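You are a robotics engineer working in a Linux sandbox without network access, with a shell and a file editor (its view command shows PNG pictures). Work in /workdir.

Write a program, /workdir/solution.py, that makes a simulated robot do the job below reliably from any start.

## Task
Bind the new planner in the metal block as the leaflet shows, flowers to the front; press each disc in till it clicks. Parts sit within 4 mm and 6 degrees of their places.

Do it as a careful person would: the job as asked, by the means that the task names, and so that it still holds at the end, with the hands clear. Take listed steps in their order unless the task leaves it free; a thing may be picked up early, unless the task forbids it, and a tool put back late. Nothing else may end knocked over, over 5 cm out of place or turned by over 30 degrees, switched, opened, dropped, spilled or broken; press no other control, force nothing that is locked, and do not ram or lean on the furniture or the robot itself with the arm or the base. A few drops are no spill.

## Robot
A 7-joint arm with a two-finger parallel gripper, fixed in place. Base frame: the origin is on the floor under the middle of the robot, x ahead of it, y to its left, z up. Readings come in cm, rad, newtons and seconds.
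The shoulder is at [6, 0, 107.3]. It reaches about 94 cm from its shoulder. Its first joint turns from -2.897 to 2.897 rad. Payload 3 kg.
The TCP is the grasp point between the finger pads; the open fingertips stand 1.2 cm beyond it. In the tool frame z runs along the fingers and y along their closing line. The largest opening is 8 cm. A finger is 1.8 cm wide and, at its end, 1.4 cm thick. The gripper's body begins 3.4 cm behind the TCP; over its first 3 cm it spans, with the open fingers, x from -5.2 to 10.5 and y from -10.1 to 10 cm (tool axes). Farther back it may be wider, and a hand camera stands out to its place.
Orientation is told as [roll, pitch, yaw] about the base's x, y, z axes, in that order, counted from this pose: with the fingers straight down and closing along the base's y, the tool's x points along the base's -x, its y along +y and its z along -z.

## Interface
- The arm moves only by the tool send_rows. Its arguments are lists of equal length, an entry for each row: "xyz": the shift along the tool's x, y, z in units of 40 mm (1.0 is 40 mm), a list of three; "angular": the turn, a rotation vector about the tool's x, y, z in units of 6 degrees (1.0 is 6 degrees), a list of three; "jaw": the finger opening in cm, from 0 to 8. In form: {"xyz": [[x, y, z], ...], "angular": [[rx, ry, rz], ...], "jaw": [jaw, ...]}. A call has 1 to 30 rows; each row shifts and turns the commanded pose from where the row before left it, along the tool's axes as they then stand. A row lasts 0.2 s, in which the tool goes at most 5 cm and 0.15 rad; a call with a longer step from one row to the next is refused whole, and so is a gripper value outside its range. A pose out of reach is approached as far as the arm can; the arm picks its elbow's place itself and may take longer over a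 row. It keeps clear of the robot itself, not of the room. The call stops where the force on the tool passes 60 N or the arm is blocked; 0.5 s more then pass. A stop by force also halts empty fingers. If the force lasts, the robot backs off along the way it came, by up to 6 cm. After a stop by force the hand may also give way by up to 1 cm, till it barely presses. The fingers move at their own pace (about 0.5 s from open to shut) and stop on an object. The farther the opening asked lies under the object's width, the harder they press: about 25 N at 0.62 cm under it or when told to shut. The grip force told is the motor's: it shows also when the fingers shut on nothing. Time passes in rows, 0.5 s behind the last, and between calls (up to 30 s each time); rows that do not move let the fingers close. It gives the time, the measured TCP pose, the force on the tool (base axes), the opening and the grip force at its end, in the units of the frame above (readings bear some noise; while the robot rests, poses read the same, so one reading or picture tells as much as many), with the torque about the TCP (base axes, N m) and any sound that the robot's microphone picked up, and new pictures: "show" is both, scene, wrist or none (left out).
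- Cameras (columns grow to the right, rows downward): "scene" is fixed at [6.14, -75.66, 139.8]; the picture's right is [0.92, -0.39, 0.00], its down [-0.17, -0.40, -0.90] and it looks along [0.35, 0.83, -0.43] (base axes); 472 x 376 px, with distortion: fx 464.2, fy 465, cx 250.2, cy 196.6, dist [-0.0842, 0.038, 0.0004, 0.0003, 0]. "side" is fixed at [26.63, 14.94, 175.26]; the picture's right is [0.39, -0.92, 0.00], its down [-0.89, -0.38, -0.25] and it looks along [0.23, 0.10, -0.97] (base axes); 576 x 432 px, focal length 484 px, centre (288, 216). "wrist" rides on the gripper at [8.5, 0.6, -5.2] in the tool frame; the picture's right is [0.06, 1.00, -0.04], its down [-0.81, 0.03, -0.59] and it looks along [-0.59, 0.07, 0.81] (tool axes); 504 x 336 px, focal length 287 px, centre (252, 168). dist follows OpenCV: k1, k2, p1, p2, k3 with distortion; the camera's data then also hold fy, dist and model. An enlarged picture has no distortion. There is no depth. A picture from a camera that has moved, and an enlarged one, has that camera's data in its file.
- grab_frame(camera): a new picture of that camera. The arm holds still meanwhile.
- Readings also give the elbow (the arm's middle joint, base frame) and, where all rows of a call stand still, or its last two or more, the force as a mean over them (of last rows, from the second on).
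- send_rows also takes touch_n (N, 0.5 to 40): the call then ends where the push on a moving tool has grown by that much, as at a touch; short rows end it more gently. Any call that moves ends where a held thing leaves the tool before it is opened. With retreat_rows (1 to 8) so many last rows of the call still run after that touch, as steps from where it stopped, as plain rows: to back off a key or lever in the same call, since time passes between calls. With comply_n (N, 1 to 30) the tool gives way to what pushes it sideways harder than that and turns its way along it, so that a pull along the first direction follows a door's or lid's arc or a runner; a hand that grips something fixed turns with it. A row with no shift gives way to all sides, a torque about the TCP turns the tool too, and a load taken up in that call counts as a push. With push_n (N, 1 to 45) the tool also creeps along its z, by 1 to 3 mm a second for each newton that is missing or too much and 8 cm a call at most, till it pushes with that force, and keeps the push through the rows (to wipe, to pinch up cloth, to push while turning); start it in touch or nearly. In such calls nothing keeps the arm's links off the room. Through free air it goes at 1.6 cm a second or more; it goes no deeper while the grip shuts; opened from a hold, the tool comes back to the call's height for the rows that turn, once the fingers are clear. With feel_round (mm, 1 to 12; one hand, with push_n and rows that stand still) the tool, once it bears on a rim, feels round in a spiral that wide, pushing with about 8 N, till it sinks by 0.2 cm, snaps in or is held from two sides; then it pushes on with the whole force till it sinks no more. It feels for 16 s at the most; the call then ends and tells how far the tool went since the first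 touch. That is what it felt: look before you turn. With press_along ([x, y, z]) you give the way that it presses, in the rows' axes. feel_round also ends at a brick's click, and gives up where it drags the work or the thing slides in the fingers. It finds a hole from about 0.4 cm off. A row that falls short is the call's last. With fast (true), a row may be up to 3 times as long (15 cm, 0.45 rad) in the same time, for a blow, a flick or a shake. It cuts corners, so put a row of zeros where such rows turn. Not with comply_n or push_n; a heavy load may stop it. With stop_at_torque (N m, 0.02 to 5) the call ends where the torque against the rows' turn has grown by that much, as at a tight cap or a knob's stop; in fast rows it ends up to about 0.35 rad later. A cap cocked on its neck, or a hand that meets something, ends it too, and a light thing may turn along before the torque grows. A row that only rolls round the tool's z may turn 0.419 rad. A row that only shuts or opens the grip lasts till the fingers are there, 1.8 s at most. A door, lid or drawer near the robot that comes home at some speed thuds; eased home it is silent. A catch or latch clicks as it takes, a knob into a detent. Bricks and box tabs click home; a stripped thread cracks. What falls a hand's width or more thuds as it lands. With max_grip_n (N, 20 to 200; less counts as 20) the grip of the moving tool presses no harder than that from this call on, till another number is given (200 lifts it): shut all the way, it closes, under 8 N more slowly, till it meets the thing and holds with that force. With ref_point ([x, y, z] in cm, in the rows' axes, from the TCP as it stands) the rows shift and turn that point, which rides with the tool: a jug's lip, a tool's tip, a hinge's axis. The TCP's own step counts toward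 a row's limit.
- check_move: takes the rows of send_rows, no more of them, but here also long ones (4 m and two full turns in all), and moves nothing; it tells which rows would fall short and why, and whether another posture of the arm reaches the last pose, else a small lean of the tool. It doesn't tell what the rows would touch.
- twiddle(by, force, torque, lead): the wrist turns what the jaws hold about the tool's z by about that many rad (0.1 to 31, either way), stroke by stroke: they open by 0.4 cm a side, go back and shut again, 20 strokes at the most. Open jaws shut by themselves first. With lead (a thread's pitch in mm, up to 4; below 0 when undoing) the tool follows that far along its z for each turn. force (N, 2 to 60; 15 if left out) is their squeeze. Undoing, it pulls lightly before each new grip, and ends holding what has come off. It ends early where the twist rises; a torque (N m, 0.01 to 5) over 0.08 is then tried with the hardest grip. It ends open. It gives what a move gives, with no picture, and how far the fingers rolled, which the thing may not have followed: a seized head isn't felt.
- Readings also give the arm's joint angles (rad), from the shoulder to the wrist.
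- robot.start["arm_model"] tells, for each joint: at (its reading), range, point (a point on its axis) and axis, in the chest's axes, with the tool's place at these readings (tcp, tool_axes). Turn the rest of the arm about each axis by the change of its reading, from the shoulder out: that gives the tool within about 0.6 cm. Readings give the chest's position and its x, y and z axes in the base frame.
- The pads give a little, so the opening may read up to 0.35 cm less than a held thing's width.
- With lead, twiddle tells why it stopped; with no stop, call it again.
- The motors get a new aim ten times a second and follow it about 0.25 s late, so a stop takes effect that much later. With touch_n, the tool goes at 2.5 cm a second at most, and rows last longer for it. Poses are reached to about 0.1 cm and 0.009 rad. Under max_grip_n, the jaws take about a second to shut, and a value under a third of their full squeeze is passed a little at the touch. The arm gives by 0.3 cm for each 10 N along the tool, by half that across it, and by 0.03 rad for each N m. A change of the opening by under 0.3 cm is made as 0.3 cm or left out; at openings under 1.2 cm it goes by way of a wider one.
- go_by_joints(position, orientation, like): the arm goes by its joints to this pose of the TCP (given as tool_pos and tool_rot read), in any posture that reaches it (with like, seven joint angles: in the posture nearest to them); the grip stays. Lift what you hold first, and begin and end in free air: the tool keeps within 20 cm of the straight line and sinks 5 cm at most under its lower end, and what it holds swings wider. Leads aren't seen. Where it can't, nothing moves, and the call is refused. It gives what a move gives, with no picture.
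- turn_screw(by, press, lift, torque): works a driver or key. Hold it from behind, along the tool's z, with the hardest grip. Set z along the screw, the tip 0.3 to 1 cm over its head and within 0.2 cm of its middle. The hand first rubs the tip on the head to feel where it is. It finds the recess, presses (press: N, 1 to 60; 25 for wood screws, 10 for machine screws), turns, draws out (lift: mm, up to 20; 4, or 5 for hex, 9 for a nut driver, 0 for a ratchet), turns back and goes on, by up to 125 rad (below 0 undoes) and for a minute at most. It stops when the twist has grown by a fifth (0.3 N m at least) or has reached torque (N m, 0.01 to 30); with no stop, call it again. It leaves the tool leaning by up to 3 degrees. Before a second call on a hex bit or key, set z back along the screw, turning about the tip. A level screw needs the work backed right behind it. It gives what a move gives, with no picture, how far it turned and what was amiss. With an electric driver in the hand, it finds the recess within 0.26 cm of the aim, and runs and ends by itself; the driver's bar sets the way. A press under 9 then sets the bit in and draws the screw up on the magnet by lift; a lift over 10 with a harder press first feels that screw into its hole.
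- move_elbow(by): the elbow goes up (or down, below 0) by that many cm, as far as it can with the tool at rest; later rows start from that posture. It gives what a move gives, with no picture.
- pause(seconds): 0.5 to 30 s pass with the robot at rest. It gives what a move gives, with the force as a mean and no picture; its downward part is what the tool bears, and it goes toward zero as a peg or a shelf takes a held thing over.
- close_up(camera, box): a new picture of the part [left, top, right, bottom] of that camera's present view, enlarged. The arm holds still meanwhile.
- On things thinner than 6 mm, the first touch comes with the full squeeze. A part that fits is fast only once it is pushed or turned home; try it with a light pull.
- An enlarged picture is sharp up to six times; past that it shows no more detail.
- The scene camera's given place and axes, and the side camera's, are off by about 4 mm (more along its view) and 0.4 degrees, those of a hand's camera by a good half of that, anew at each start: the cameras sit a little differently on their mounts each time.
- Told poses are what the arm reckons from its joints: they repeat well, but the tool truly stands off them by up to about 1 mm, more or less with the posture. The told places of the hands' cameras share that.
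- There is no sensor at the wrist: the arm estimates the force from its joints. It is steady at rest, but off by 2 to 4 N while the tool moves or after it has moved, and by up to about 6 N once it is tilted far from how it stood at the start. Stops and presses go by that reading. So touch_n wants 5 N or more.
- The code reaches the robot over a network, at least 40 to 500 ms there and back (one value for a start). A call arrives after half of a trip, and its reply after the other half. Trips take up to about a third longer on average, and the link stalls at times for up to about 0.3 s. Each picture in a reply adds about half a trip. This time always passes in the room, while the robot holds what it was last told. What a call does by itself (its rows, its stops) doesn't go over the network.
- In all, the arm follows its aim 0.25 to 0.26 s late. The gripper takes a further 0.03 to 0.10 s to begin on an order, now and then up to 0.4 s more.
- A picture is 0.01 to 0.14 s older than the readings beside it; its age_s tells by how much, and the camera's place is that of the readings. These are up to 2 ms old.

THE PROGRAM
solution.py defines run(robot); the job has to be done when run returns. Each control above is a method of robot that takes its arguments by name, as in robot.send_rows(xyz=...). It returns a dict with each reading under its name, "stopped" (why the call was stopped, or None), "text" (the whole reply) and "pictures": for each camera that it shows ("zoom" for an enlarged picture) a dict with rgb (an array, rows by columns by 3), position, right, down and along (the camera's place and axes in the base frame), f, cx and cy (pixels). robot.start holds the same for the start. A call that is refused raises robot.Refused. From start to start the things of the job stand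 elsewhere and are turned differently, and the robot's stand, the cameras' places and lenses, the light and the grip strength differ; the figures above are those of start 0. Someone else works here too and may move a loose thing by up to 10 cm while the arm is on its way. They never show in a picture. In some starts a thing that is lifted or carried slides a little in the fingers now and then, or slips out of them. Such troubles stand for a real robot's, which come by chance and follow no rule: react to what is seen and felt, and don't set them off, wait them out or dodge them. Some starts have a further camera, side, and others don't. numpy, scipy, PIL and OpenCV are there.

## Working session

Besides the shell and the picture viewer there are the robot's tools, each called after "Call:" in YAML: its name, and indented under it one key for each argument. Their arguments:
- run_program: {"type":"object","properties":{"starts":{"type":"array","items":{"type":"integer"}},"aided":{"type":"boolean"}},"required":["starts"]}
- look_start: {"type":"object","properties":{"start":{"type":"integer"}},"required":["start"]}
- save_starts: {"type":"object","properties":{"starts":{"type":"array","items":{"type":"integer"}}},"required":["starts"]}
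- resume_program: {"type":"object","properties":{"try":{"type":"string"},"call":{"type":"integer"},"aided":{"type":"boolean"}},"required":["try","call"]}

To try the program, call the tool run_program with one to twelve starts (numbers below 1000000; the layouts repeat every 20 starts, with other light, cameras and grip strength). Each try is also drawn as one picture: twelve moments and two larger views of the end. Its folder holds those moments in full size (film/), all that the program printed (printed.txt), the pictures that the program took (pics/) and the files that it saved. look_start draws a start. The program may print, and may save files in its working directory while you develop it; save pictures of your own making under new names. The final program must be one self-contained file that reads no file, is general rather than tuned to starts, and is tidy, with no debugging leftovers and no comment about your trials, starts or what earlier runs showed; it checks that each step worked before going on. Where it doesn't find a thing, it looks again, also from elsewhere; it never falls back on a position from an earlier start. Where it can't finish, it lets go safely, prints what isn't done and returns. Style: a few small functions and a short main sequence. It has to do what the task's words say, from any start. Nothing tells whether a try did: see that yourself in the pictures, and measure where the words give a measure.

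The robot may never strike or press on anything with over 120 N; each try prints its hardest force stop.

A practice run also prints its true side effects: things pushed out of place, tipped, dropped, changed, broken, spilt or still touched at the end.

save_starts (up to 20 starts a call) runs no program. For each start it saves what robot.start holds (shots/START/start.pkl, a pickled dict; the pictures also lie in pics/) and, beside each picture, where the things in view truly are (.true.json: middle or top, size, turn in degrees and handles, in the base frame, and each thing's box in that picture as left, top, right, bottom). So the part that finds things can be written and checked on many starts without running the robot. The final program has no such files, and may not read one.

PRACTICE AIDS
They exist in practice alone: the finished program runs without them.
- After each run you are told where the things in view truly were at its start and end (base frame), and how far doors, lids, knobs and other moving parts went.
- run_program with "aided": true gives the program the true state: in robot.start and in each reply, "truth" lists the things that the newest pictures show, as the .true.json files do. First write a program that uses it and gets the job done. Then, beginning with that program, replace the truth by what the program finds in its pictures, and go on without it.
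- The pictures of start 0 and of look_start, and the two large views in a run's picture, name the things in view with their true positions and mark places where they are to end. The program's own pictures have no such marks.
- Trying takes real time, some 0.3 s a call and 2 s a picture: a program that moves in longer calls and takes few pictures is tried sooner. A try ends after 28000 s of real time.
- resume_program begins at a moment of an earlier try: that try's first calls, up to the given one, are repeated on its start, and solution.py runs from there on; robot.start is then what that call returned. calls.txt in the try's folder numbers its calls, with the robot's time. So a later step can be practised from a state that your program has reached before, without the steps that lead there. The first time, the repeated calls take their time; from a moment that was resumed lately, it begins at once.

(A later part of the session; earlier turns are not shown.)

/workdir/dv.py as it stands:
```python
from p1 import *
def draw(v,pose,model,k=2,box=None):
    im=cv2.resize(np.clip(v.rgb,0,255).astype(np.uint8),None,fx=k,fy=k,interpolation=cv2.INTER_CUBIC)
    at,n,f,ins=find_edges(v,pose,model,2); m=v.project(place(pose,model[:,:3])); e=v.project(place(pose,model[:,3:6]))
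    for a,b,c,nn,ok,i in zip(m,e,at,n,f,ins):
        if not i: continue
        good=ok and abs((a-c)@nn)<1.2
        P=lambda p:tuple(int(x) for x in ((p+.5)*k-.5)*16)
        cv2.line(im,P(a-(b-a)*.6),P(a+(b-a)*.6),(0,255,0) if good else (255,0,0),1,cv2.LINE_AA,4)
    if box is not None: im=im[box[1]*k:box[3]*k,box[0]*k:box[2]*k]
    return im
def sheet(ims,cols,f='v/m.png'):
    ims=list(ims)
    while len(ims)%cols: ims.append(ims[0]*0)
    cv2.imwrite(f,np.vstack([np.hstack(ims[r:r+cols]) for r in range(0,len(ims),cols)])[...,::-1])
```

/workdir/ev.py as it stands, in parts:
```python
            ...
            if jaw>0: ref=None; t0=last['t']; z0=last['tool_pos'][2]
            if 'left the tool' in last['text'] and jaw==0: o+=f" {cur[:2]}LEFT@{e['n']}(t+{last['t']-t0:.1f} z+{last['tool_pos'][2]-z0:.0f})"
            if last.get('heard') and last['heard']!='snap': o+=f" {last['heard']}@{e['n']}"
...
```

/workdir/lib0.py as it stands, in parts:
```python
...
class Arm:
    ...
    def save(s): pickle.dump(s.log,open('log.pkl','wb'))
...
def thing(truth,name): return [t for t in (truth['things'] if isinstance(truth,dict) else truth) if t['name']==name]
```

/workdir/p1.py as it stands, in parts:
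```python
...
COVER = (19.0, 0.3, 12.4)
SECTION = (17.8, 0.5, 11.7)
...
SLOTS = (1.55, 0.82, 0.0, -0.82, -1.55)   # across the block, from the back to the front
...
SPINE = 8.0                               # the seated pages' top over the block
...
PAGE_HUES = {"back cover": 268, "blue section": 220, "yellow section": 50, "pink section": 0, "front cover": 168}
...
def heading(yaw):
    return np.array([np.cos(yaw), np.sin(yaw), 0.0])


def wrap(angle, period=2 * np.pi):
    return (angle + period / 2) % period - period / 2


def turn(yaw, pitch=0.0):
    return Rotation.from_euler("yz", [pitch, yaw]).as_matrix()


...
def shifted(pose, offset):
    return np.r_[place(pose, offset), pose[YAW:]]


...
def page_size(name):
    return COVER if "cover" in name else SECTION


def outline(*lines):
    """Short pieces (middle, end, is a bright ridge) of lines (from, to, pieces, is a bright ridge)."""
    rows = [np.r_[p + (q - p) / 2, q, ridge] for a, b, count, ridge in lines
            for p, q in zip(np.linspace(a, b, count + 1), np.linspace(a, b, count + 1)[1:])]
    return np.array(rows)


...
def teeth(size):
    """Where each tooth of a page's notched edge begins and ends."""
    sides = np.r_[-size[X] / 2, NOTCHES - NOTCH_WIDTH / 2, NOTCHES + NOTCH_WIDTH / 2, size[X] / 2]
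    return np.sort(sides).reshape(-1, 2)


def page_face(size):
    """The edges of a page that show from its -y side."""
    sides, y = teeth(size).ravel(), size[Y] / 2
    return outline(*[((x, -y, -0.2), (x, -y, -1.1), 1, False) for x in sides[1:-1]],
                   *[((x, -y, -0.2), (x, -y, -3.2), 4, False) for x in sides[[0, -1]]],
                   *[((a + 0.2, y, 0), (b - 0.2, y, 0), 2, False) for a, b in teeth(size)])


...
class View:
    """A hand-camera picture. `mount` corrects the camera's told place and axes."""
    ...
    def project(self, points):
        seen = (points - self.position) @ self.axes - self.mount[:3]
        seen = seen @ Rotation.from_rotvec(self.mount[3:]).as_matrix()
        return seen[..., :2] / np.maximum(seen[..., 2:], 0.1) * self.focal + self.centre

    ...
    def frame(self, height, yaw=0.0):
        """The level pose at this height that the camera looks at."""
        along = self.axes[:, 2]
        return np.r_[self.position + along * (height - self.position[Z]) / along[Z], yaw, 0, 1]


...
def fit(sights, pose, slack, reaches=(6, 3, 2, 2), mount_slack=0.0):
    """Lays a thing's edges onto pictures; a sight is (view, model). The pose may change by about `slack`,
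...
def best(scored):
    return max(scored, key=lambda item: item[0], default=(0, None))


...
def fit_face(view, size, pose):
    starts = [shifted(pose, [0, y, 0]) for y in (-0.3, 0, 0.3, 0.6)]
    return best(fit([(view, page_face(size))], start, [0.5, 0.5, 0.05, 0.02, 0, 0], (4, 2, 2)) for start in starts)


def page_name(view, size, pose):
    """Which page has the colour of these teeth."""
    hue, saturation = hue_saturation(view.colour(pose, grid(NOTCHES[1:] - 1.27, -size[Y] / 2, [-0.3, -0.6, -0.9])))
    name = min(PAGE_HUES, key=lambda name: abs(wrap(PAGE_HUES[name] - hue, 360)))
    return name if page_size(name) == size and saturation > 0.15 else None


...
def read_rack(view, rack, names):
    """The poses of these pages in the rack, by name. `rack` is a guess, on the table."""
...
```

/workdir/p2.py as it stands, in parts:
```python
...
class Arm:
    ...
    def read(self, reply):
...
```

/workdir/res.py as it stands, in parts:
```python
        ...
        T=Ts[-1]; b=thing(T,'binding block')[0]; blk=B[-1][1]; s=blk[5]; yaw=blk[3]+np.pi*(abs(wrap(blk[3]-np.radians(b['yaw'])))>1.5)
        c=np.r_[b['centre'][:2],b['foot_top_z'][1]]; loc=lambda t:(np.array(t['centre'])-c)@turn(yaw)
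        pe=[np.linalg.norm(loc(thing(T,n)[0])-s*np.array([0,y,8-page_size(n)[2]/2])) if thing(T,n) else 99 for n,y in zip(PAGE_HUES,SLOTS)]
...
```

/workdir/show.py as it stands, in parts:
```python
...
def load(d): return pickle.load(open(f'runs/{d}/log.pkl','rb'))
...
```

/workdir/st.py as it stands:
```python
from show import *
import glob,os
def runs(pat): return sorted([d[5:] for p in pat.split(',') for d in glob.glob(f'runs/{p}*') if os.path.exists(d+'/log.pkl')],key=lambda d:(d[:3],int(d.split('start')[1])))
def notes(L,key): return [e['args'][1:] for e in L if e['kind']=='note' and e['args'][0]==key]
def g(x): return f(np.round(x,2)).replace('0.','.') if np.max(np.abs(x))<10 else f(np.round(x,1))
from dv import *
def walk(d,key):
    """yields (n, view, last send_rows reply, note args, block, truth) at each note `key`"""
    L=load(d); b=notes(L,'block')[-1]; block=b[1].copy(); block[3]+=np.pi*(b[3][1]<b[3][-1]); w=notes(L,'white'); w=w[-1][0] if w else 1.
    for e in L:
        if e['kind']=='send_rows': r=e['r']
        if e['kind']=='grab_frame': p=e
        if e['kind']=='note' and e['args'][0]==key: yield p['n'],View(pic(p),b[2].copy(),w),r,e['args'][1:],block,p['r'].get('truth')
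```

View /workdir/v/m.png

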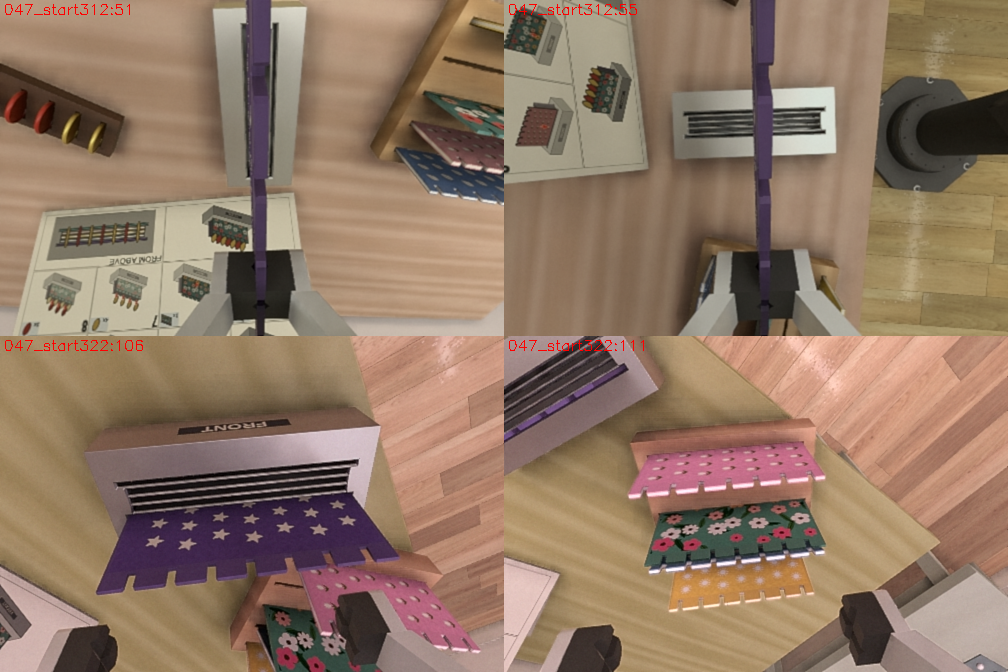

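```bash
cd /workdir; nproc; free -g | head -2; du -sh runs; cat > t41.py <<'E'
# datasets from all dev logs
from st import *
from lib0 import thing
F=[];S=[];C=[]
for d in runs('02,03,04'):
    L=load(d); B=notes(L,'block'); w=notes(L,'white')
    if not w or not B or len(B[-1])<4: continue
    w=w[-1][0]; b=B[-1]; mount=b[2]; block=b[1].copy(); block[3]+=np.pi*(b[3][1]<b[3][-1]); P=[]; pages={}; cur=None; T={}
    for e in L:
        if e['kind']=='grab_frame': P.append(e)
        if e['kind']=='send_rows': r=e['r']
        if e['kind']=='note':
            a=e['args']; mk=lambda p:dict(run=d,n=p['n'],pic=p['r']['pic'],mount=mount.copy(),white=w,truth=p['r'].get('truth'),name=cur,tool=(r['tool_pos'],r['tool_rot'],r['width']),block=block.copy())
            if a[0] in('PAGE','DISC'): cur=a[1]
            if a[0]=='page' and a[1]:
                if a[1] not in pages or pages[a[1]][0]!=len(P) or pages[a[1]][1]<a[2]+a[3]: pages[a[1]]=(len(P),a[2]+a[3],a[4])
            if a[0]=='edge' and cur in pages: F.append(dict(mk(P[-2]),rough=pages[cur][2],top=mk(P[-1]),rack=mk(P[pages[cur][0]-1]),page=a[3])); lastF=F[-1]; 
            if a[0]=='settled' and F and 'grip' not in F[-1] and F[-1]['run']==d: F[-1]['grip']=(r['tool_pos'],r['tool_rot'])
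            if a[0]=='seated': S.append(dict(mk(P[-1]),args=a[1:]))
            if a[0]=='check block': C.append(dict(mk(P[-1]),args=a[1:],face=(F[-1]['page'],F[-1].get('grip')) if F and F[-1]['run']==d else None))
            if a[0]=='refind' and a[1]>.75: block=a[2].copy()
pickle.dump((F,S,C),open('v/ds.pkl','wb')); print(len(F),len(S),len(C))
E
python3 t41.py
```

```text
2
               total        used        free      shared  buff/cache   available
Mem:               3           0           3           0           0           3
8.5G	runs
604 645 1372
```

```bash
cd /workdir && cat > ds.py <<'E'
from st import *
from lib0 import thing
from scipy.spatial.transform import Rotation as Rot
F,S,C=pickle.load(open('v/ds.pkl','rb'))
def V(x): return View(dict(x['pic'],rgb=cv2.imdecode(x['pic']['rgb'],1)),x['mount'].copy(),x['white'])
def pct(a,q=(0,1,5,25,50,75,95,99,100)): return g(np.percentile(a,q))
E
cat > t42.py <<'E'
from ds import *
import p1
def face(size,ytop):
    sides, y = teeth(size).ravel(), size[Y] / 2
    return outline(*[((x, -y, -0.2), (x, -y, -1.1), 1, False) for x in sides[1:-1]],
                   *[((x, -y, -0.2), (x, -y, -3.2), 4, False) for x in sides[[0, -1]]],
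                   *[((a + 0.2, ytop, 0), (b - 0.2, ytop, 0), 2, False) for a, b in teeth(size)])
D=[x for x in F if 'section' in x['name'] and x['truth'] and thing(x['top']['truth'],x['name'])][-200:]
for ytop in (.25,-.15):
    R=[]
    for x in D:
        v=V(x); M=face(SECTION,ytop); t=thing(x['top']['truth'],x['name'])[0]
        rough=shifted(x['rough'],[2.54*round(((t['centre']-x['rough'][:3])@heading(x['rough'][3]))/2.54),0,0])
        s,p=best(fit([(v,M)],shifted(rough,[0,y,0]),[.5,.5,.05,.02,0,0],(4,2,2)) for y in (-.3,0,.3,.6))
        R.append((s,(p[:3]-t['centre'])@heading(p[3]),(p-x['page'])[:3]@heading(p[3]+np.pi/2),p[2]-t['foot_top_z'][1],wrap(np.degrees(p[3])-t['yaw'],180),'byp'.index(x['name'][0])))
    R=np.array(R); print(ytop)
    for k,n in enumerate(('share','along','across','z','yaw')): print('  ',n,pct(R[:,k]))
    for c in range(3): print('   c',c,pct(R[R[:,5]==c,0]),pct(R[R[:,5]==c,2]))
E
time python3 t42.py
```

```text
0.25
   share [.55 .66 .68 .87 .92 .95 1. 1. 1.]
   along [-.31 -.26 -.11 -.05 -.01 .03 .08 .13 .18]
   across [-.38 -.32 -.21 -.03 .01 .05 .1 .13 .49]
   z [-.53 -.47 -.32 -.12 -.05 .01 .12 .18 .24]
   yaw [-1.48 -.83 -.52 -.22 .04 .27 .62 .76 .8]
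   c 0 [.55 .63 .71 .87 .92 .95 1. 1. 1.] [-.38 -.35 -.17 -.04 -. .05 .11 .14 .16]
   c 1 [.68 .7 .71 .89 .95 .97 1. 1. 1.] [-.31 -.25 -.11 -.02 .01 .04 .08 .11 .11]
   c 2 [.66 .66 .66 .84 .87 .92 .97 1. 1.] [-.32 -.3 -.24 -.04 .01 .05 .1 .25 .49]
-0.15
   share [.84 .84 .87 .89 .92 .97 1. 1. 1.]
   along [-.19 -.14 -.1 -.05 -.01 .03 .08 .14 .17]
   across [-.19 -.06 -.04 -. .03 .07 .12 .22 .5]
   z [-.3 -.28 -.22 -.06 .01 .05 .15 .21 .25]
   yaw [-1.07 -.85 -.52 -.24 .02 .24 .61 .76 .8]
   c 0 [.84 .84 .87 .89 .89 .95 .97 1. 1.] [-.19 -.1 -.04 -.01 .03 .08 .14 .17 .18]
   c 1 [.87 .87 .88 .92 .97 1. 1. 1. 1.] [-.06 -.06 -.04 -.01 .01 .04 .11 .29 .44]
   c 2 [.84 .84 .84 .87 .89 .95 .97 1. 1.] [-.03 -.02 -.01 .02 .05 .08 .12 .27 .5]
real	0m33.278s
user	0m32.479s
sys	0m0.605s
```

```bash
cd /workdir && cp p1.py p1_047.py && cp p2.py p2_047.py && python3 - <<'E'
s=open('p1.py').read()
old='''    """The edges of a page that show from its -y side."""
    sides, y = teeth(size).ravel(), size[Y] / 2
'''
new='''    """The edges of a page that show from its -y side. Along a section's top, its white leaves show best."""
    sides, y = teeth(size).ravel(), size[Y] / 2
    top = y if size == COVER else 0.1 - y
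'''
assert old in s
s=s.replace(old,new).replace("*[((a + 0.2, y, 0), (b - 0.2, y, 0), 2, False) for a, b in teeth(size)])","*[((a + 0.2, top, 0), (b - 0.2, top, 0), 2, False) for a, b in teeth(size)])")
open('p1.py','w').write(s)
E
cat > t43.py <<'E'
from ds import *
import p1_047 as old
R=[]
for x in S:
    if not x['truth']: continue
    name=x['name']; size=page_size(name); slot=SLOTS[list(PAGE_HUES).index(name)]; home=shifted(x['block'],[0,slot,SPINE]); v=V(x)
    t=thing(x['truth'],name); ok=bool(t) and np.linalg.norm(t[0]['centre'][:2]-home[:2])<.7 and abs(t[0]['foot_top_z'][1]-home[2])<.45
    o=[]
    for pf in (old.page_face,page_face):
        s,p=fit([(v,pf(size))],home,[.3,.3,.05,.01,0,0],(3,2,2)); o+=[s,np.linalg.norm(p-home),page_name(v,size,p)==name]
    R.append((ok,list(PAGE_HUES).index(name),*o,*((p-home)[:3]@turn(home[3]))))
    if (ok and (s<.66 or not o[-1])) or (not ok and o[-1]): print(x['run'],x['n'],name,ok,g(np.array(o,float)))
R=np.array(R,float)
for c in range(5):
    m=(R[:,0]==1)&(R[:,1]==c); print(c,m.sum(),'old',pct(R[m,2],(0,1,5,50)),'new',pct(R[m,5],(0,1,5,50)),'dist',pct(R[m,6],(50,99,100)),'y',pct(R[m,9],(0,1,50,99,100)),'z',pct(R[m,10],(0,1,50,99,100)))
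E
time python3 t43.py
```

```text
024_start136 210 front cover True [.63 .11 1. .63 .11 1.]
024_start201 203 front cover True [.55 .08 1. .55 .08 1.]
025_start206 211 front cover True [.53 .09 1. .53 .09 1.]
025_start209 228 front cover True [.61 .09 1. .61 .09 1.]
025_start212 221 front cover True [.55 .12 1. .55 .12 1.]
025_start218 213 front cover True [.53 .21 1. .53 .21 1.]
028_start225 209 front cover True [.55 .15 1. .55 .15 1.]
031_start233 265 front cover True [.55 .15 1. .55 .15 1.]
033_start229 95 back cover True [.63 .33 1. .63 .33 1.]
033_start232 243 pink section False [.29 .14 1. .32 .16 1.]
033_start232 247 pink section False [.29 .12 1. .42 .17 1.]
034_start232 128 back cover False [.45 .24 1. .45 .24 1.]
034_start232 132 back cover False [.24 .06 1. .24 .06 1.]
034_start236 576 yellow section True [.58 .23 1. .55 .22 1.]
034_start236 656 pink section True [.61 .09 1. .61 .08 1.]
034_start236 695 front cover True [.66 .21 1. .66 .21 1.]
034_start239 269 front cover True [.61 .2 1. .61 .2 1.]
035_start232 248 front cover True [.61 .14 1. .61 .14 1.]
036_start251 201 front cover True [.63 .15 1. .63 .15 1.]
039_start265 97 blue section True [.84 .05 1. .66 .11 1.]
041_start266 114 blue section True [.74 .07 1. .66 .05 1.]
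041_start268 222 front cover True [.58 .23 1. .58 .23 1.]
041_start269 226 front cover True [.63 .09 1. .63 .09 1.]
042_start271 197 front cover True [.63 .06 1. .63 .06 1.]
044_start276 227 front cover True [.53 .07 1. .53 .07 1.]
044_start278 215 front cover True [.63 .06 1. .63 .06 1.]
044_start279 75 back cover True [.5 .15 1. .5 .15 1.]
047_start308 108 blue section False [.55 .15 1. .47 .26 1.]
047_start316 94 blue section True [.84 .09 1. .42 .1 1.]
047_start318 65 back cover True [.58 .12 1. .58 .12 1.]
0 114 old [.5 .59 .79 .92] new [.5 .59 .79 .92] dist [.12 .33 .33] y [-.2 -.19 .06 .32 .33] z [-.18 -.17 -.01 .07 .09]
1 110 old [.66 .69 .74 .87] new [.42 .66 .71 .87] dist [.09 .26 .41] y [-.11 -.09 .01 .23 .39] z [-.05 -.04 .05 .1 .1]
2 109 old [.58 .84 .89 .97] new [.55 .89 .91 .97] dist [.08 .22 .34] y [-.07 -.07 .04 .15 .32] z [-.1 -.09 -.02 .05 .07]
3 108 old [.61 .77 .87 .95] new [.61 .79 .89 .95] dist [.08 .14 .14] y [-.08 -.07 .03 .09 .1] z [-.09 -.09 -.01 .06 .06]
4 105 old [.53 .53 .55 .95] new [.53 .53 .55 .95] dist [.11 .35 .36] y [-.27 -.16 .07 .31 .33] z [-.2 -.19 .02 .17 .18]
real	0m28.608s
user	0m27.802s
sys	0m0.552s
```

```bash
cd /workdir && cat > t44.py <<'E'
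from ds import *
ims=[]
for run,n in (('047_start316',94),('044_start279',75),('044_start276',227),('047_start318',65)):
    x=[x for x in S if x['run']==run and x['n']==n][0]
    name=x['name']; size=page_size(name); slot=SLOTS[list(PAGE_HUES).index(name)]; home=shifted(x['block'],[0,slot,SPINE]); v=V(x)
    s,p=fit([(v,page_face(size))],home,[.3,.3,.05,.01,0,0],(3,2,2))
    c=v.project(home[:3]).astype(int)
    ims.append(draw(v,p,page_face(size),3,(c[0]-175,c[1]-50,c[0]+175,c[1]+25)))
sheet(ims,1)
E
python3 t44.py
```

```text
(no output)
```

View /workdir/v/m.png

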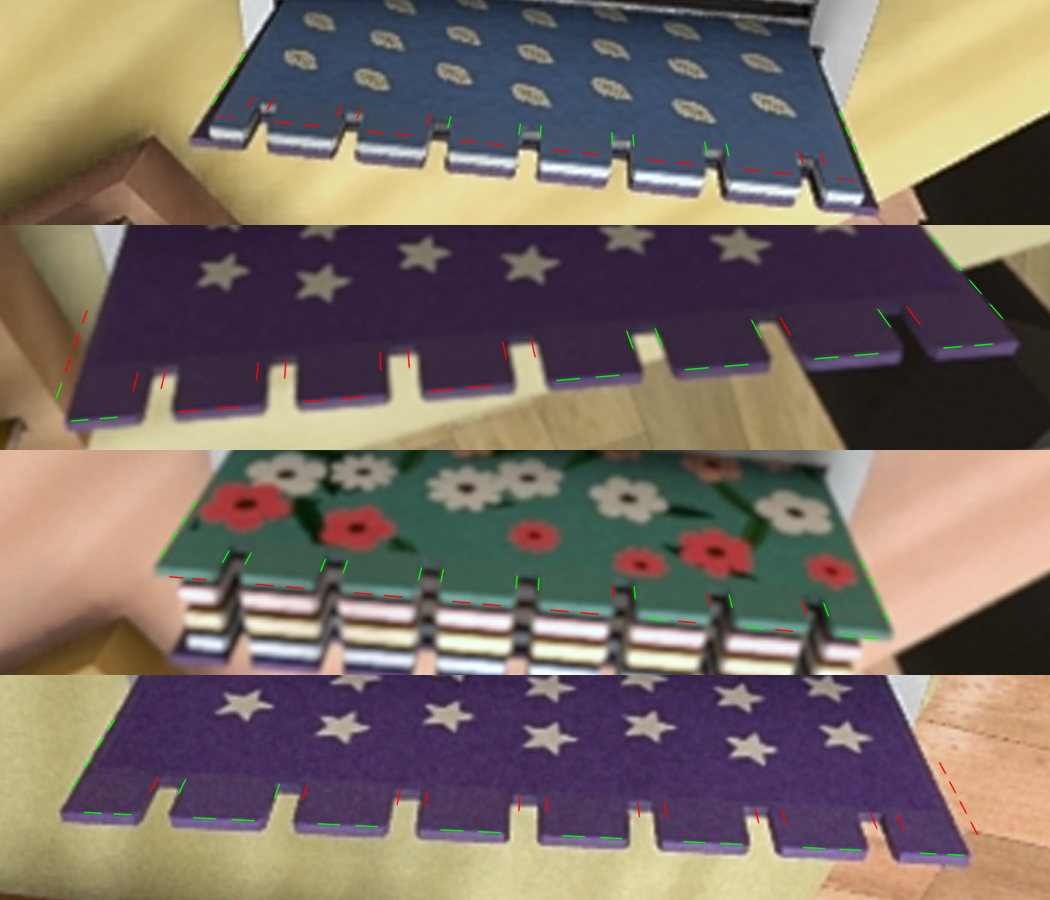

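```bash
cd /workdir && cat > t45.py <<'E'
from ds import *
def ff(v,size,pose,ys,slack,reach): return best(fit([(v,page_face(size))],shifted(pose,[0,y,0]),slack,reach) for y in ys)
for cfg in (((-.3,0,.3),[.5,.5,.05,.02,0,0],(4,2,2)),((-.3,-.1,.1,.3),[.5,.5,.05,.02,0,0],(3,2,2))):
  R=[]; print(cfg)
  for x in S:
    if not x['truth']: continue
    name=x['name']; size=page_size(name); slot=SLOTS[list(PAGE_HUES).index(name)]; home=shifted(x['block'],[0,slot,SPINE]); v=V(x)
    t=thing(x['truth'],name); ok=bool(t) and np.linalg.norm(t[0]['centre'][:2]-home[:2])<.7 and abs(t[0]['foot_top_z'][1]-home[2])<.45
    s,p=ff(v,size,home,*cfg); o=[s,np.linalg.norm(p-home),page_name(v,size,p)==name]
    R.append((ok,list(PAGE_HUES).index(name),*o,*((p-home)[:3]@turn(home[3]))))
    if (ok and (s<.72 or not o[-1] or o[1]>.55)) or (not ok and o[-1]): print(x['run'],x['n'],name,ok,g(np.array(o,float)))
  R=np.array(R,float)
  for c in range(5):
    m=(R[:,0]==1)&(R[:,1]==c); print(c,m.sum(),pct(R[m,2],(0,1,5,50)),'dist',pct(R[m,3],(50,99,100)),'y',pct(R[m,6],(0,1,50,99,100)),'z',pct(R[m,7],(0,1,50,99,100)))
E
time python3 t45.py
```

```text
((-0.3, 0, 0.3), [0.5, 0.5, 0.05, 0.02, 0, 0], (4, 2, 2))
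024_start136 100 blue section True [.71 .04 1.]
025_start207 100 blue section True [.68 .06 1.]
025_start209 228 front cover True [.71 .4 1.]
025_start218 104 blue section True [.71 .08 1.]
031_start233 151 blue section True [.68 .06 1.]
033_start232 243 pink section False [.47 .56 1.]
033_start232 247 pink section False [.34 .19 1.]
034_start232 128 back cover False [.42 .38 1.]
034_start232 132 back cover False [.45 .27 1.]
034_start236 656 pink section True [.61 .09 1.]
034_start236 695 front cover True [.71 .39 1.]
039_start265 97 blue section True [.66 .11 1.]
041_start266 114 blue section True [.71 .12 1.]
041_start269 226 front cover True [.68 .09 1.]
042_start271 197 front cover True [.71 .28 1.]
044_start276 227 front cover True [.71 .3 1.]
044_start278 106 blue section True [.71 .42 1.]
047_start308 108 blue section False [.5 .24 1.]
047_start316 94 blue section True [.68 .33 1.]
0 114 [.79 .85 .87 .92] dist [.12 .34 .37] y [-.2 -.19 .06 .33 .36] z [-.19 -.17 -.01 .07 .09]
1 110 [.66 .68 .71 .87] dist [.09 .34 .42] y [-.26 -.11 .01 .32 .39] z [-.06 -.05 .04 .1 .11]
2 109 [.89 .89 .92 .97] dist [.08 .31 .34] y [-.07 -.07 .04 .15 .32] z [-.09 -.09 -.02 .05 .07]
3 108 [.61 .79 .89 .95] dist [.08 .14 .14] y [-.08 -.07 .03 .09 .1] z [-.09 -.09 -.01 .06 .06]
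4 105 [.68 .71 .74 .97] dist [.12 .42 .5] y [-.27 -.15 .07 .39 .45] z [-.21 -.21 .03 .16 .19]
((-0.3, -0.1, 0.1, 0.3), [0.5, 0.5, 0.05, 0.02, 0, 0], (3, 2, 2))
024_start136 100 blue section True [.71 .04 1.]
025_start207 100 blue section True [.68 .06 1.]
025_start209 228 front cover True [.68 .09 1.]
025_start218 104 blue section True [.71 .08 1.]
031_start233 151 blue section True [.71 .06 1.]
033_start232 243 pink section False [.5 .5 1.]
033_start232 247 pink section False [.39 .17 1.]
034_start232 128 back cover False [.45 .31 1.]
034_start232 132 back cover False [.37 .27 1.]
034_start236 576 yellow section True [.71 .46 1.]
034_start236 656 pink section True [.66 .48 1.]
034_start236 695 front cover True [.71 .39 1.]
036_start255 104 blue section True [.71 .1 1.]
039_start265 97 blue section True [.66 .11 1.]
041_start266 114 blue section True [.68 .12 1.]
042_start271 197 front cover True [.71 .29 1.]
044_start278 106 blue section True [.71 .41 1.]
047_start308 108 blue section False [.5 .24 1.]
047_start316 94 blue section True [.68 .33 1.]
0 114 [.76 .82 .87 .92] dist [.12 .34 .37] y [-.2 -.19 .06 .33 .36] z [-.18 -.17 -.01 .07 .09]
1 110 [.66 .68 .71 .87] dist [.09 .34 .41] y [-.29 -.25 .01 .32 .39] z [-.06 -.05 .05 .1 .11]
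2 109 [.71 .89 .91 .97] dist [.08 .33 .46] y [-.07 -.07 .04 .31 .46] z [-.09 -.09 -.02 .05 .07]
3 108 [.66 .79 .89 .95] dist [.08 .41 .48] y [-.08 -.07 .03 .4 .46] z [-.09 -.09 -.01 .06 .06]
4 105 [.68 .71 .76 .97] dist [.12 .42 .5] y [-.27 -.15 .07 .39 .45] z [-.21 -.2 .02 .16 .16]
real	1m42.106s
user	1m39.:00s
sys	0m0.561s
```

```bash
cd /workdir && cat > t46.py <<'E'
from ds import *
import p1_047 as old, p1
from multiprocessing import Pool
cv2.setNumThreads(1)
def ff(v,size,pose,ys): return best(fit([(v,page_face(size))],shifted(pose,[0,y,0]),[.5,.5,.05,.02,0,0],(4,2,2)) for y in ys)
D=[x for x in F if x['truth'] and thing(x['top']['truth'],x['name'])][-400:]
def one(i):
    x=D[i]; name=x['name']; size=page_size(name); t=thing(x['top']['truth'],name)[0]; b=x['block']
    rack=np.r_[x['rough'][:2],b[2]-5*b[5],x['rough'][3:]]; rv=V(x['rack']); rack[:2]=rv.frame(rack[2]+13)[:2]*.0+rack[:2]
    out=[]
    for m in (old,p1):
        got=[]; m.note=lambda *a:got.append(a)
        P=m.read_rack(rv,rack,[name]); sc=max([(a[2]+a[3],a[2],a[3]) for a in got if a[1]==name],default=(0,0,0))
        out+=[sc[1],sc[2],*(((P[name]-x['page'])[:3]@turn(x['page'][3]))[:2] if P else (9,9))]
    rough=P.get(name,x['rough']); v=V(x)
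    rough=shifted(rough,[2.54*round(((t['centre']-rough[:3])@heading(rough[3]))/2.54),0,0])
    s,p=ff(v,size,rough,(-.3,0,.3)); s2=max(ff(v,size,shifted(p,[k,0,0]),(-.3,0,.3))[0] for k in (-2.54,2.54))
    return out+[s,s2,(p-x['page'])[:3]@heading(p[3]+np.pi/2),list(PAGE_HUES).index(name)]
R=np.array(Pool(2).map(one,range(len(D)))); np.save('v/t46.npy',R)
for c in range(5):
    m=R[:,-1]==c; print(c,m.sum())
    for k,n in ((0,'score'),(1,'old share'),(5,'new share'),(3,'old y'),(7,'new y'),(8,'face'),(9,'rival'),(10,'face y')): print('   ',n,pct(R[m,k],(0,2,10,50,90,98,100)))
    print('    margin',pct(R[m,8]-R[m,9],(0,2,10,50)),'notch errs',(abs(R[m,2])>1).sum(),(abs(R[m,6])>1).sum())
E
time python3 t46.py
```

```text
Still running in the background as job /tmp/bash_jobs.1000/ee3f34e523f0 (pid 13490).
```

```bash
cd /workdir && cat /tmp/bash_jobs.1000/ee3f34e523f0/stdout; cat > t47.py <<'E'
# page pose in hand at the first 'over' (before any contact with the block), and slip-outs
from st import *
from lib0 import thing
from scipy.spatial.transform import Rotation as Rot
A=[];N=0
for d in runs('02,03,04'):
    L=load(d); cur=None; ref=None; first=False
    for e in L:
        if e['kind']=='note':
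            a=e['args']
            if a[0] in('PAGE','DISC'): cur=a[1]
            if a[0]=='edge': ref=None; first=True; refind=False; N+=1
            if a[0]=='refind': refind=True
            if a[0]=='over' and first and ref is not None:
                first=False; A.append(np.r_[rel-ref,t['tilt']])
                if max(abs(rel-ref)[[0,2]])>.22 or t['tilt']>1: print(d,n,cur[:6],'ref',g(ref),'d',g(rel-ref),t['tilt'],'REFIND'*refind)
        if e['kind']=='send_rows' and e['r'].get('truth') and cur and ' ' in cur:
            r=e['r']; n=e['n']
            if e['kw']['jaw'][-1]>0: t0=r['t']; z0=r['tool_pos'][2]
            elif thing(r['truth'],cur):
                t=thing(r['truth'],cur)[0]
                if 'left the tool' in r['text']: print(d,n,cur[:6],'LEFT',round(r['t']-t0,1),round(r['tool_pos'][2]-z0),'tilt',t['tilt'])
                rel=np.subtract(t['centre'],r['tool_pos'])@Rot.from_euler('xyz',r['tool_rot']).as_matrix()
                if ref is None: ref=rel
print(N,len(A))
E
python3 t47.py
```

```text
0 89
    score [.44 .45 .6 .66 .73 .75 .77]
    old share [.58 .7 .78 .89 .95 .98 1.]
    new share [.58 .7 .78 .89 .95 .98 1.]
    old y [-.59 -.27 -.05 .03 .09 .12 .16]
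    new y [-.59 -.27 -.05 .03 .09 .12 .16]
    face [.37 .65 .79 .84 .92 .95 1.]
    rival [.55 .57 .58 .63 .72 .74 .76]
    face y [-.13 -.01 .03 .09 .14 .16 .17]
    margin [-.21 -. .13 .18] notch errs 2 2
1 89
    score [.49 .51 .57 .65 .71 .73 .75]
    old share [.66 .68 .76 .92 1. 1. 1.]
    new share [. .58 .86 .95 1. 1. 1.]
    old y [-.63 -.5 -.22 -.06 .02 .08 .1]
    new y [-.39 -.19 -.14 -.05 .06 2.37 9.]
    face [.63 .84 .87 .89 .97 1. 1.]
    rival [.61 .61 .63 .71 .76 .79 .82]
    face y [-.19 -.06 -.03 .03 .1 .16 .19]
    margin [-.03 .13 .15 .21] notch errs 2 4
2 82
    score [.54 .54 .58 .64 .71 .76 .79]
    old share [.71 .76 .8 .92 1. 1. 1.]
    new share [. . .87 .95 1. 1. 1.]
    old y [-.53 -.35 -.14 -.06 .04 .08 .12]
    new y [-.22 -.18 -.13 -.06 .04 9. 9.]
    face [.84 .87 .89 1. 1. 1. 1.]
    rival [.63 .65 .68 .74 .79 .83 .87]
    face y [-.06 -.05 -.03 .01 .08 .17 .44]
    margin [.13 .16 .18 .24] notch errs 0 4
3 72
    score [.49 .52 .57 .6 .66 .69 .71]
    old share [.55 .71 .76 .89 .97 .99 1.]
    new share [. .82 .84 .92 .97 .99 1.]
    old y [-.54 -.51 -.36 -.05 .03 .08 .12]
    new y [-.19 -.16 -.12 -.04 .04 .24 9.]
    face [.82 .84 .84 .89 .97 .99 1.]
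    rival [.58 .58 .61 .68 .74 .75 .76]
    face y [-.03 -.02 -. .05 .11 .16 .51]
    margin [.13 .14 .18 .24] notch errs 0 1
4 68
    score [.43 .49 .53 .62 .69 .71 .72]
    old share [.66 .71 .74 .92 .97 .99 1.]
    new share [.66 .71 .74 .92 .97 .99 1.]
    old y [-.24 -.12 -.05 .01 .08 .2 .21]
    new y [-.24 -.12 -.05 .01 .08 .2 .21]
    face [.87 .87 .87 .92 .95 .95 1.]
    rival [.63 .63 .66 .71 .76 .79 .82]
    face y [-.05 -.05 -.01 .04 .09 .12 .12]
    margin [.11 .13 .16 .21] notch errs 0 0
024_start4 82 blue s LEFT 4.8 14 tilt 2
024_start4 177 pink s LEFT 2.8 4 tilt 0
024_start143 151 pink s LEFT 3.0 4 tilt 0
024_start143 205 front  LEFT 8.0 17 tilt 51
024_start157 132 yellow ref [-.01 -.01 -5.57] d [.02 -.04 -1.] 0 
024_start157 209 front  ref [-.03 .16 -5.75] d [-.05 -.2 -.54] 0 
024_start208 221 front  ref [.11 .08 -5.43] d [-.14 -.08 -1.74] 1 
024_start214 87 blue s LEFT 2.5 4 tilt 0
024_start214 108 blue s LEFT 2.5 3 tilt 2
024_start214 177 yellow ref [-.07 .05 -5.27] d [.01 -.01 -.52] 1 
025_start203 152 pink s LEFT 3.3 4 tilt 2
025_start203 213 front  ref [.08 .06 -5.22] d [-.23 -.04 .02] 0 
025_start206 128 yellow ref [.01 .02 -5.14] d [. .03 -.66] 0 
025_start210 60 back c ref [.02 .03 -5.98] d [-.02 -.01 -.71] 0 
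025_start210 130 yellow ref [-.04 .03 -5.63] d [-.03 .01 -.25] 0 
025_start212 212 front  ref [.23 .06 -5.37] d [-.23 -.21 -.] 0 
025_start213 174 pink s LEFT 2.8 4 tilt 1
025_start213 175 pink s LEFT 3.6 7 tilt 0
035_start243 164 yellow ref [-.03 -.02 -4.86] d [-.02 -.07 -1.79] 1 
036_start224 115 yellow LEFT 3.3 4 tilt 0
036_start252 81 blue s LEFT 2.9 4 tilt 0
036_start254 90 blue s ref [-.07 -.04 -5.11] d [-.03 .02 -1.73] 0 
039_start262 156 pink s LEFT 3.7 17 tilt 90
039_start266 223 front  ref [.01 .11 -5.68] d [.25 -.12 .04] 0 
041_start266 218 front  ref [-.08 .02 -5.67] d [.34 . .05] 0 
043_start263 86 blue s LEFT 7.3 18 tilt 120
043_start270 160 pink s ref [-.04 -.01 -5.64] d [.12 -.04 -.35] 0 
044_start157 142 yellow ref [-.03 -.01 -5.46] d [.03 -.03 -.56] 0 
044_start276 150 pink s LEFT 2.4 4 tilt 0
047_start312 59 back c ref [-.01 .11 -5.46] d [.39 . -.44] 4 REFIND
047_start313 204 front  ref [-.13 -.09 -4.9] d [.23 .16 .11] 0 
047_start322 99 blue s LEFT 3.7 16 tilt 26
604 568
```

```bash
cd /workdir; cat > t48.py <<'E'
from ds import *
import p1
D=[x for x in F if x['truth'] and thing(x['top']['truth'],x['name'])][-400:]; R=np.load('v/t46.npy'); ims=[]
for i in np.flatnonzero((abs(R[:,6])>1)|(R[:,8]<.7)):
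    x=D[i]; print(x['run'],x['rack']['n'],x['name'],g(R[i,:11]))
    if R[i,6]==9:
        b=x['block']; rack=np.r_[x['rough'][:2],b[2]-5*b[5],x['rough'][3:]]; rv=V(x['rack']); got=[]; p1.note=lambda *a:got.append(a); read_rack(rv,rack,[x['name']])
        for a in got:
            if np.linalg.norm((a[4]-x['page'])[:3])<1.5: print('    ',a[1],g(np.r_[a[2:4]]),g((a[4]-x['page'])[:3]@turn(a[4][3])))
        c=rv.project(x['page'][:3]).astype(int); s,p=fit_face(rv,SECTION,x['page'])
        ims.append(draw(rv,p,page_face(SECTION),4,(c[0]-100,c[1]-20,c[0]+100,c[1]+20)))
sheet(ims,1)
E
python3 t48.py
```

```text
031_start231 352 blue section [.51 .68 -.39 -.27 .51 .76 -.03 .16 .63 .66 .04]
033_start232 165 yellow section [.56 .75 .01 -.01 . . 9. 9. 1. .76 .15]
     None [.56 .79] [-. .36 -.05]
034_start236 236 blue section [.5 .76 -.04 -.21 . . 9. 9. .97 .71 .01]
     None [.5 .84] [-.02 .17 -.]
034_start239 36 back cover [.69 .71 2.5 -.05 .69 .71 2.5 -.05 .89 .74 .05]
035_start232 134 yellow section [.58 .78 -. -.15 . . 9. 9. 1. .79 -.02]
     None [.46 .74] [.06 -.16 .66]
     None [.58 .76] [-.01 .22 -.01]
035_start243 108 blue section [.53 .66 .21 -.48 . . 9. 9. .89 .68 -.]
     None [.53 .84] [.02 .2 .07]
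035_start250 79 blue section [.53 .79 2.62 -.17 .53 .84 2.63 -.11 .95 .71 -.03]
036_start253 127 yellow section [.65 .84 -.04 -.07 . . 9. 9. 1. .74 -.03]
     None [.58 .71] [-.03 -.18 .66]
     None [.65 .82] [-.05 .26 .05]
042_start271 98 yellow section [.58 .76 -. -.11 . . 9. 9. 1. .68 .01]
     None [.58 .71] [.03 .25 .04]
046_start302 136 pink section [.61 .55 -.02 -.14 . . 9. 9. .97 .71 -.02]
     None [.61 .71] [-.04 .22 .06]
047_start308 78 blue section [.67 .95 2.51 .02 .67 .97 2.5 .04 .89 .66 .16]
047_start312 141 back cover [.45 .66 .29 -.47 .45 .66 .29 -.47 .37 .58 -.01]
047_start312 174 back cover [.44 .58 2.27 -.59 .44 .58 2.27 -.59 .37 .55 -.13]
```

View /workdir/v/m.png

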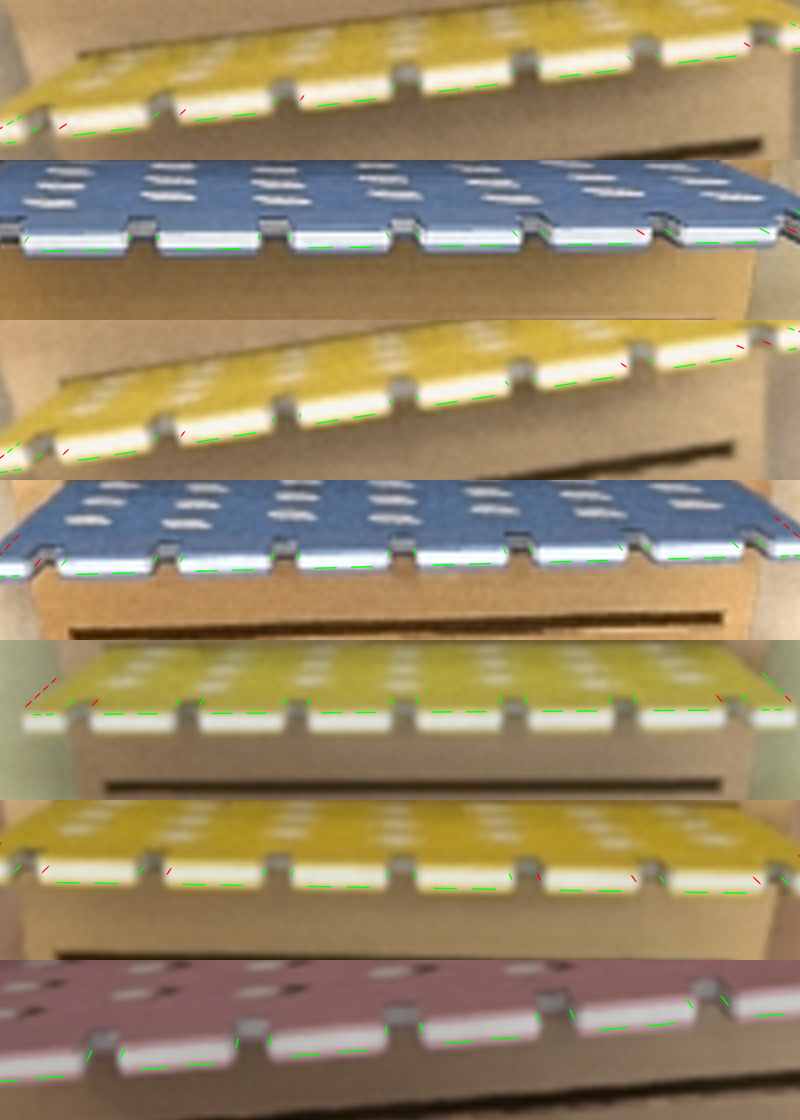

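```bash
cd /workdir && cat > t49.py <<'E'
from ds import *
import p1,os
def mk(tops,n):
    def face(size):
        sides, y = teeth(size).ravel(), size[Y] / 2
        return outline(*[((x, -y, -0.2), (x, -y, -1.1), 1, False) for x in sides[1:-1]],
                   *[((x, -y, -0.2), (x, -y, -3.2), 4, False) for x in sides[[0, -1]]],
                   *[((a + 0.2, t, 0), (b - 0.2, t, 0), n, False) for a, b in teeth(size) for t in tops])
    return face(SECTION)
D=[x for x in F if x['truth'] and thing(x['top']['truth'],x['name'])][-400:]; D=[x for x in D if 'section' in x['name']]
SS=[x for x in S if x['truth'] and 'section' in x['name']]
ff=lambda v,M,pose,ys:best(fit([(v,M)],shifted(pose,[0,y,0]),[.5,.5,.05,.02,0,0],(4,2,2)) for y in ys)
for tops,n in (((-.17,.2),1),):
    M=mk(tops,n); R=[]
    for x in D:
        t=thing(x['top']['truth'],x['name'])[0]
        rough=shifted(x['rough'],[2.54*round(((t['centre']-x['rough'][:3])@heading(x['rough'][3]))/2.54),0,0]); o=[]
        for v in (V(x['rack']),V(x)):
            s,p=ff(v,M,rough,(-.3,0,.3,.6)); o+=[s,(p-x['page'])[:3]@heading(p[3]+np.pi/2),p[2]-t['foot_top_z'][1],page_name(v,SECTION,p)==x['name']]
        R.append(o)
    R=np.array(R,float); print(tops)
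    for k,nm in enumerate(('rack share','y','z','name','face share','y','z','name')): print('  ',nm,pct(R[:,k]) if nm!='name' else (R[:,k]==0).sum())
    R=[]
    for x in SS:
        name=x['name']; slot=SLOTS[list(PAGE_HUES).index(name)]; home=shifted(x['block'],[0,slot,SPINE]); v=V(x)
        t=thing(x['truth'],name); ok=bool(t) and np.linalg.norm(t[0]['centre'][:2]-home[:2])<.7 and abs(t[0]['foot_top_z'][1]-home[2])<.45
        s,p=ff(v,M,home,(-.3,0,.3)); o=[s,np.linalg.norm(p-home),page_name(v,SECTION,p)==name]
        if ok: R.append(s)
        if (ok and (s<.68 or not o[-1] or o[1]>.55)) or (not ok and o[-1]): print(x['run'],x['n'],name,ok,g(np.array(o,float)))
    print('seated',pct(R))
E
export OMP_NUM_THREADS=1 OPENBLAS_NUM_THREADS=1; time python3 t49.py
```

```text
(-0.17, 0.2)
   rack share [.53 .7 .71 .79 .87 .92 1. 1. 1.]
   y [-.32 -.19 -.12 -.06 -.02 .03 .09 .13 .51]
   z [-.36 -.33 -.28 -.1 -.03 .02 .11 .16 .29]
   name 0
   face share [.68 .71 .82 .87 .92 .97 1. 1. 1.]
   y [-.19 -.05 -.04 . .03 .07 .14 .2 .51]
   z [-.31 -.29 -.25 -.07 .01 .06 .15 .22 .3]
   name 0
033_start232 243 pink section False [.47 .12 1.]
033_start232 247 pink section False [.42 .22 1.]
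034_start236 656 pink section True [.66 .09 1.]
047_start308 108 blue section False [.5 .15 1.]
047_start316 94 blue section True [.66 .08 1.]
seated [.66 .68 .72 .84 .92 .97 1. 1. 1.]
real	1m7.120s
user	1m5.409s
sys	0m1.045s
```

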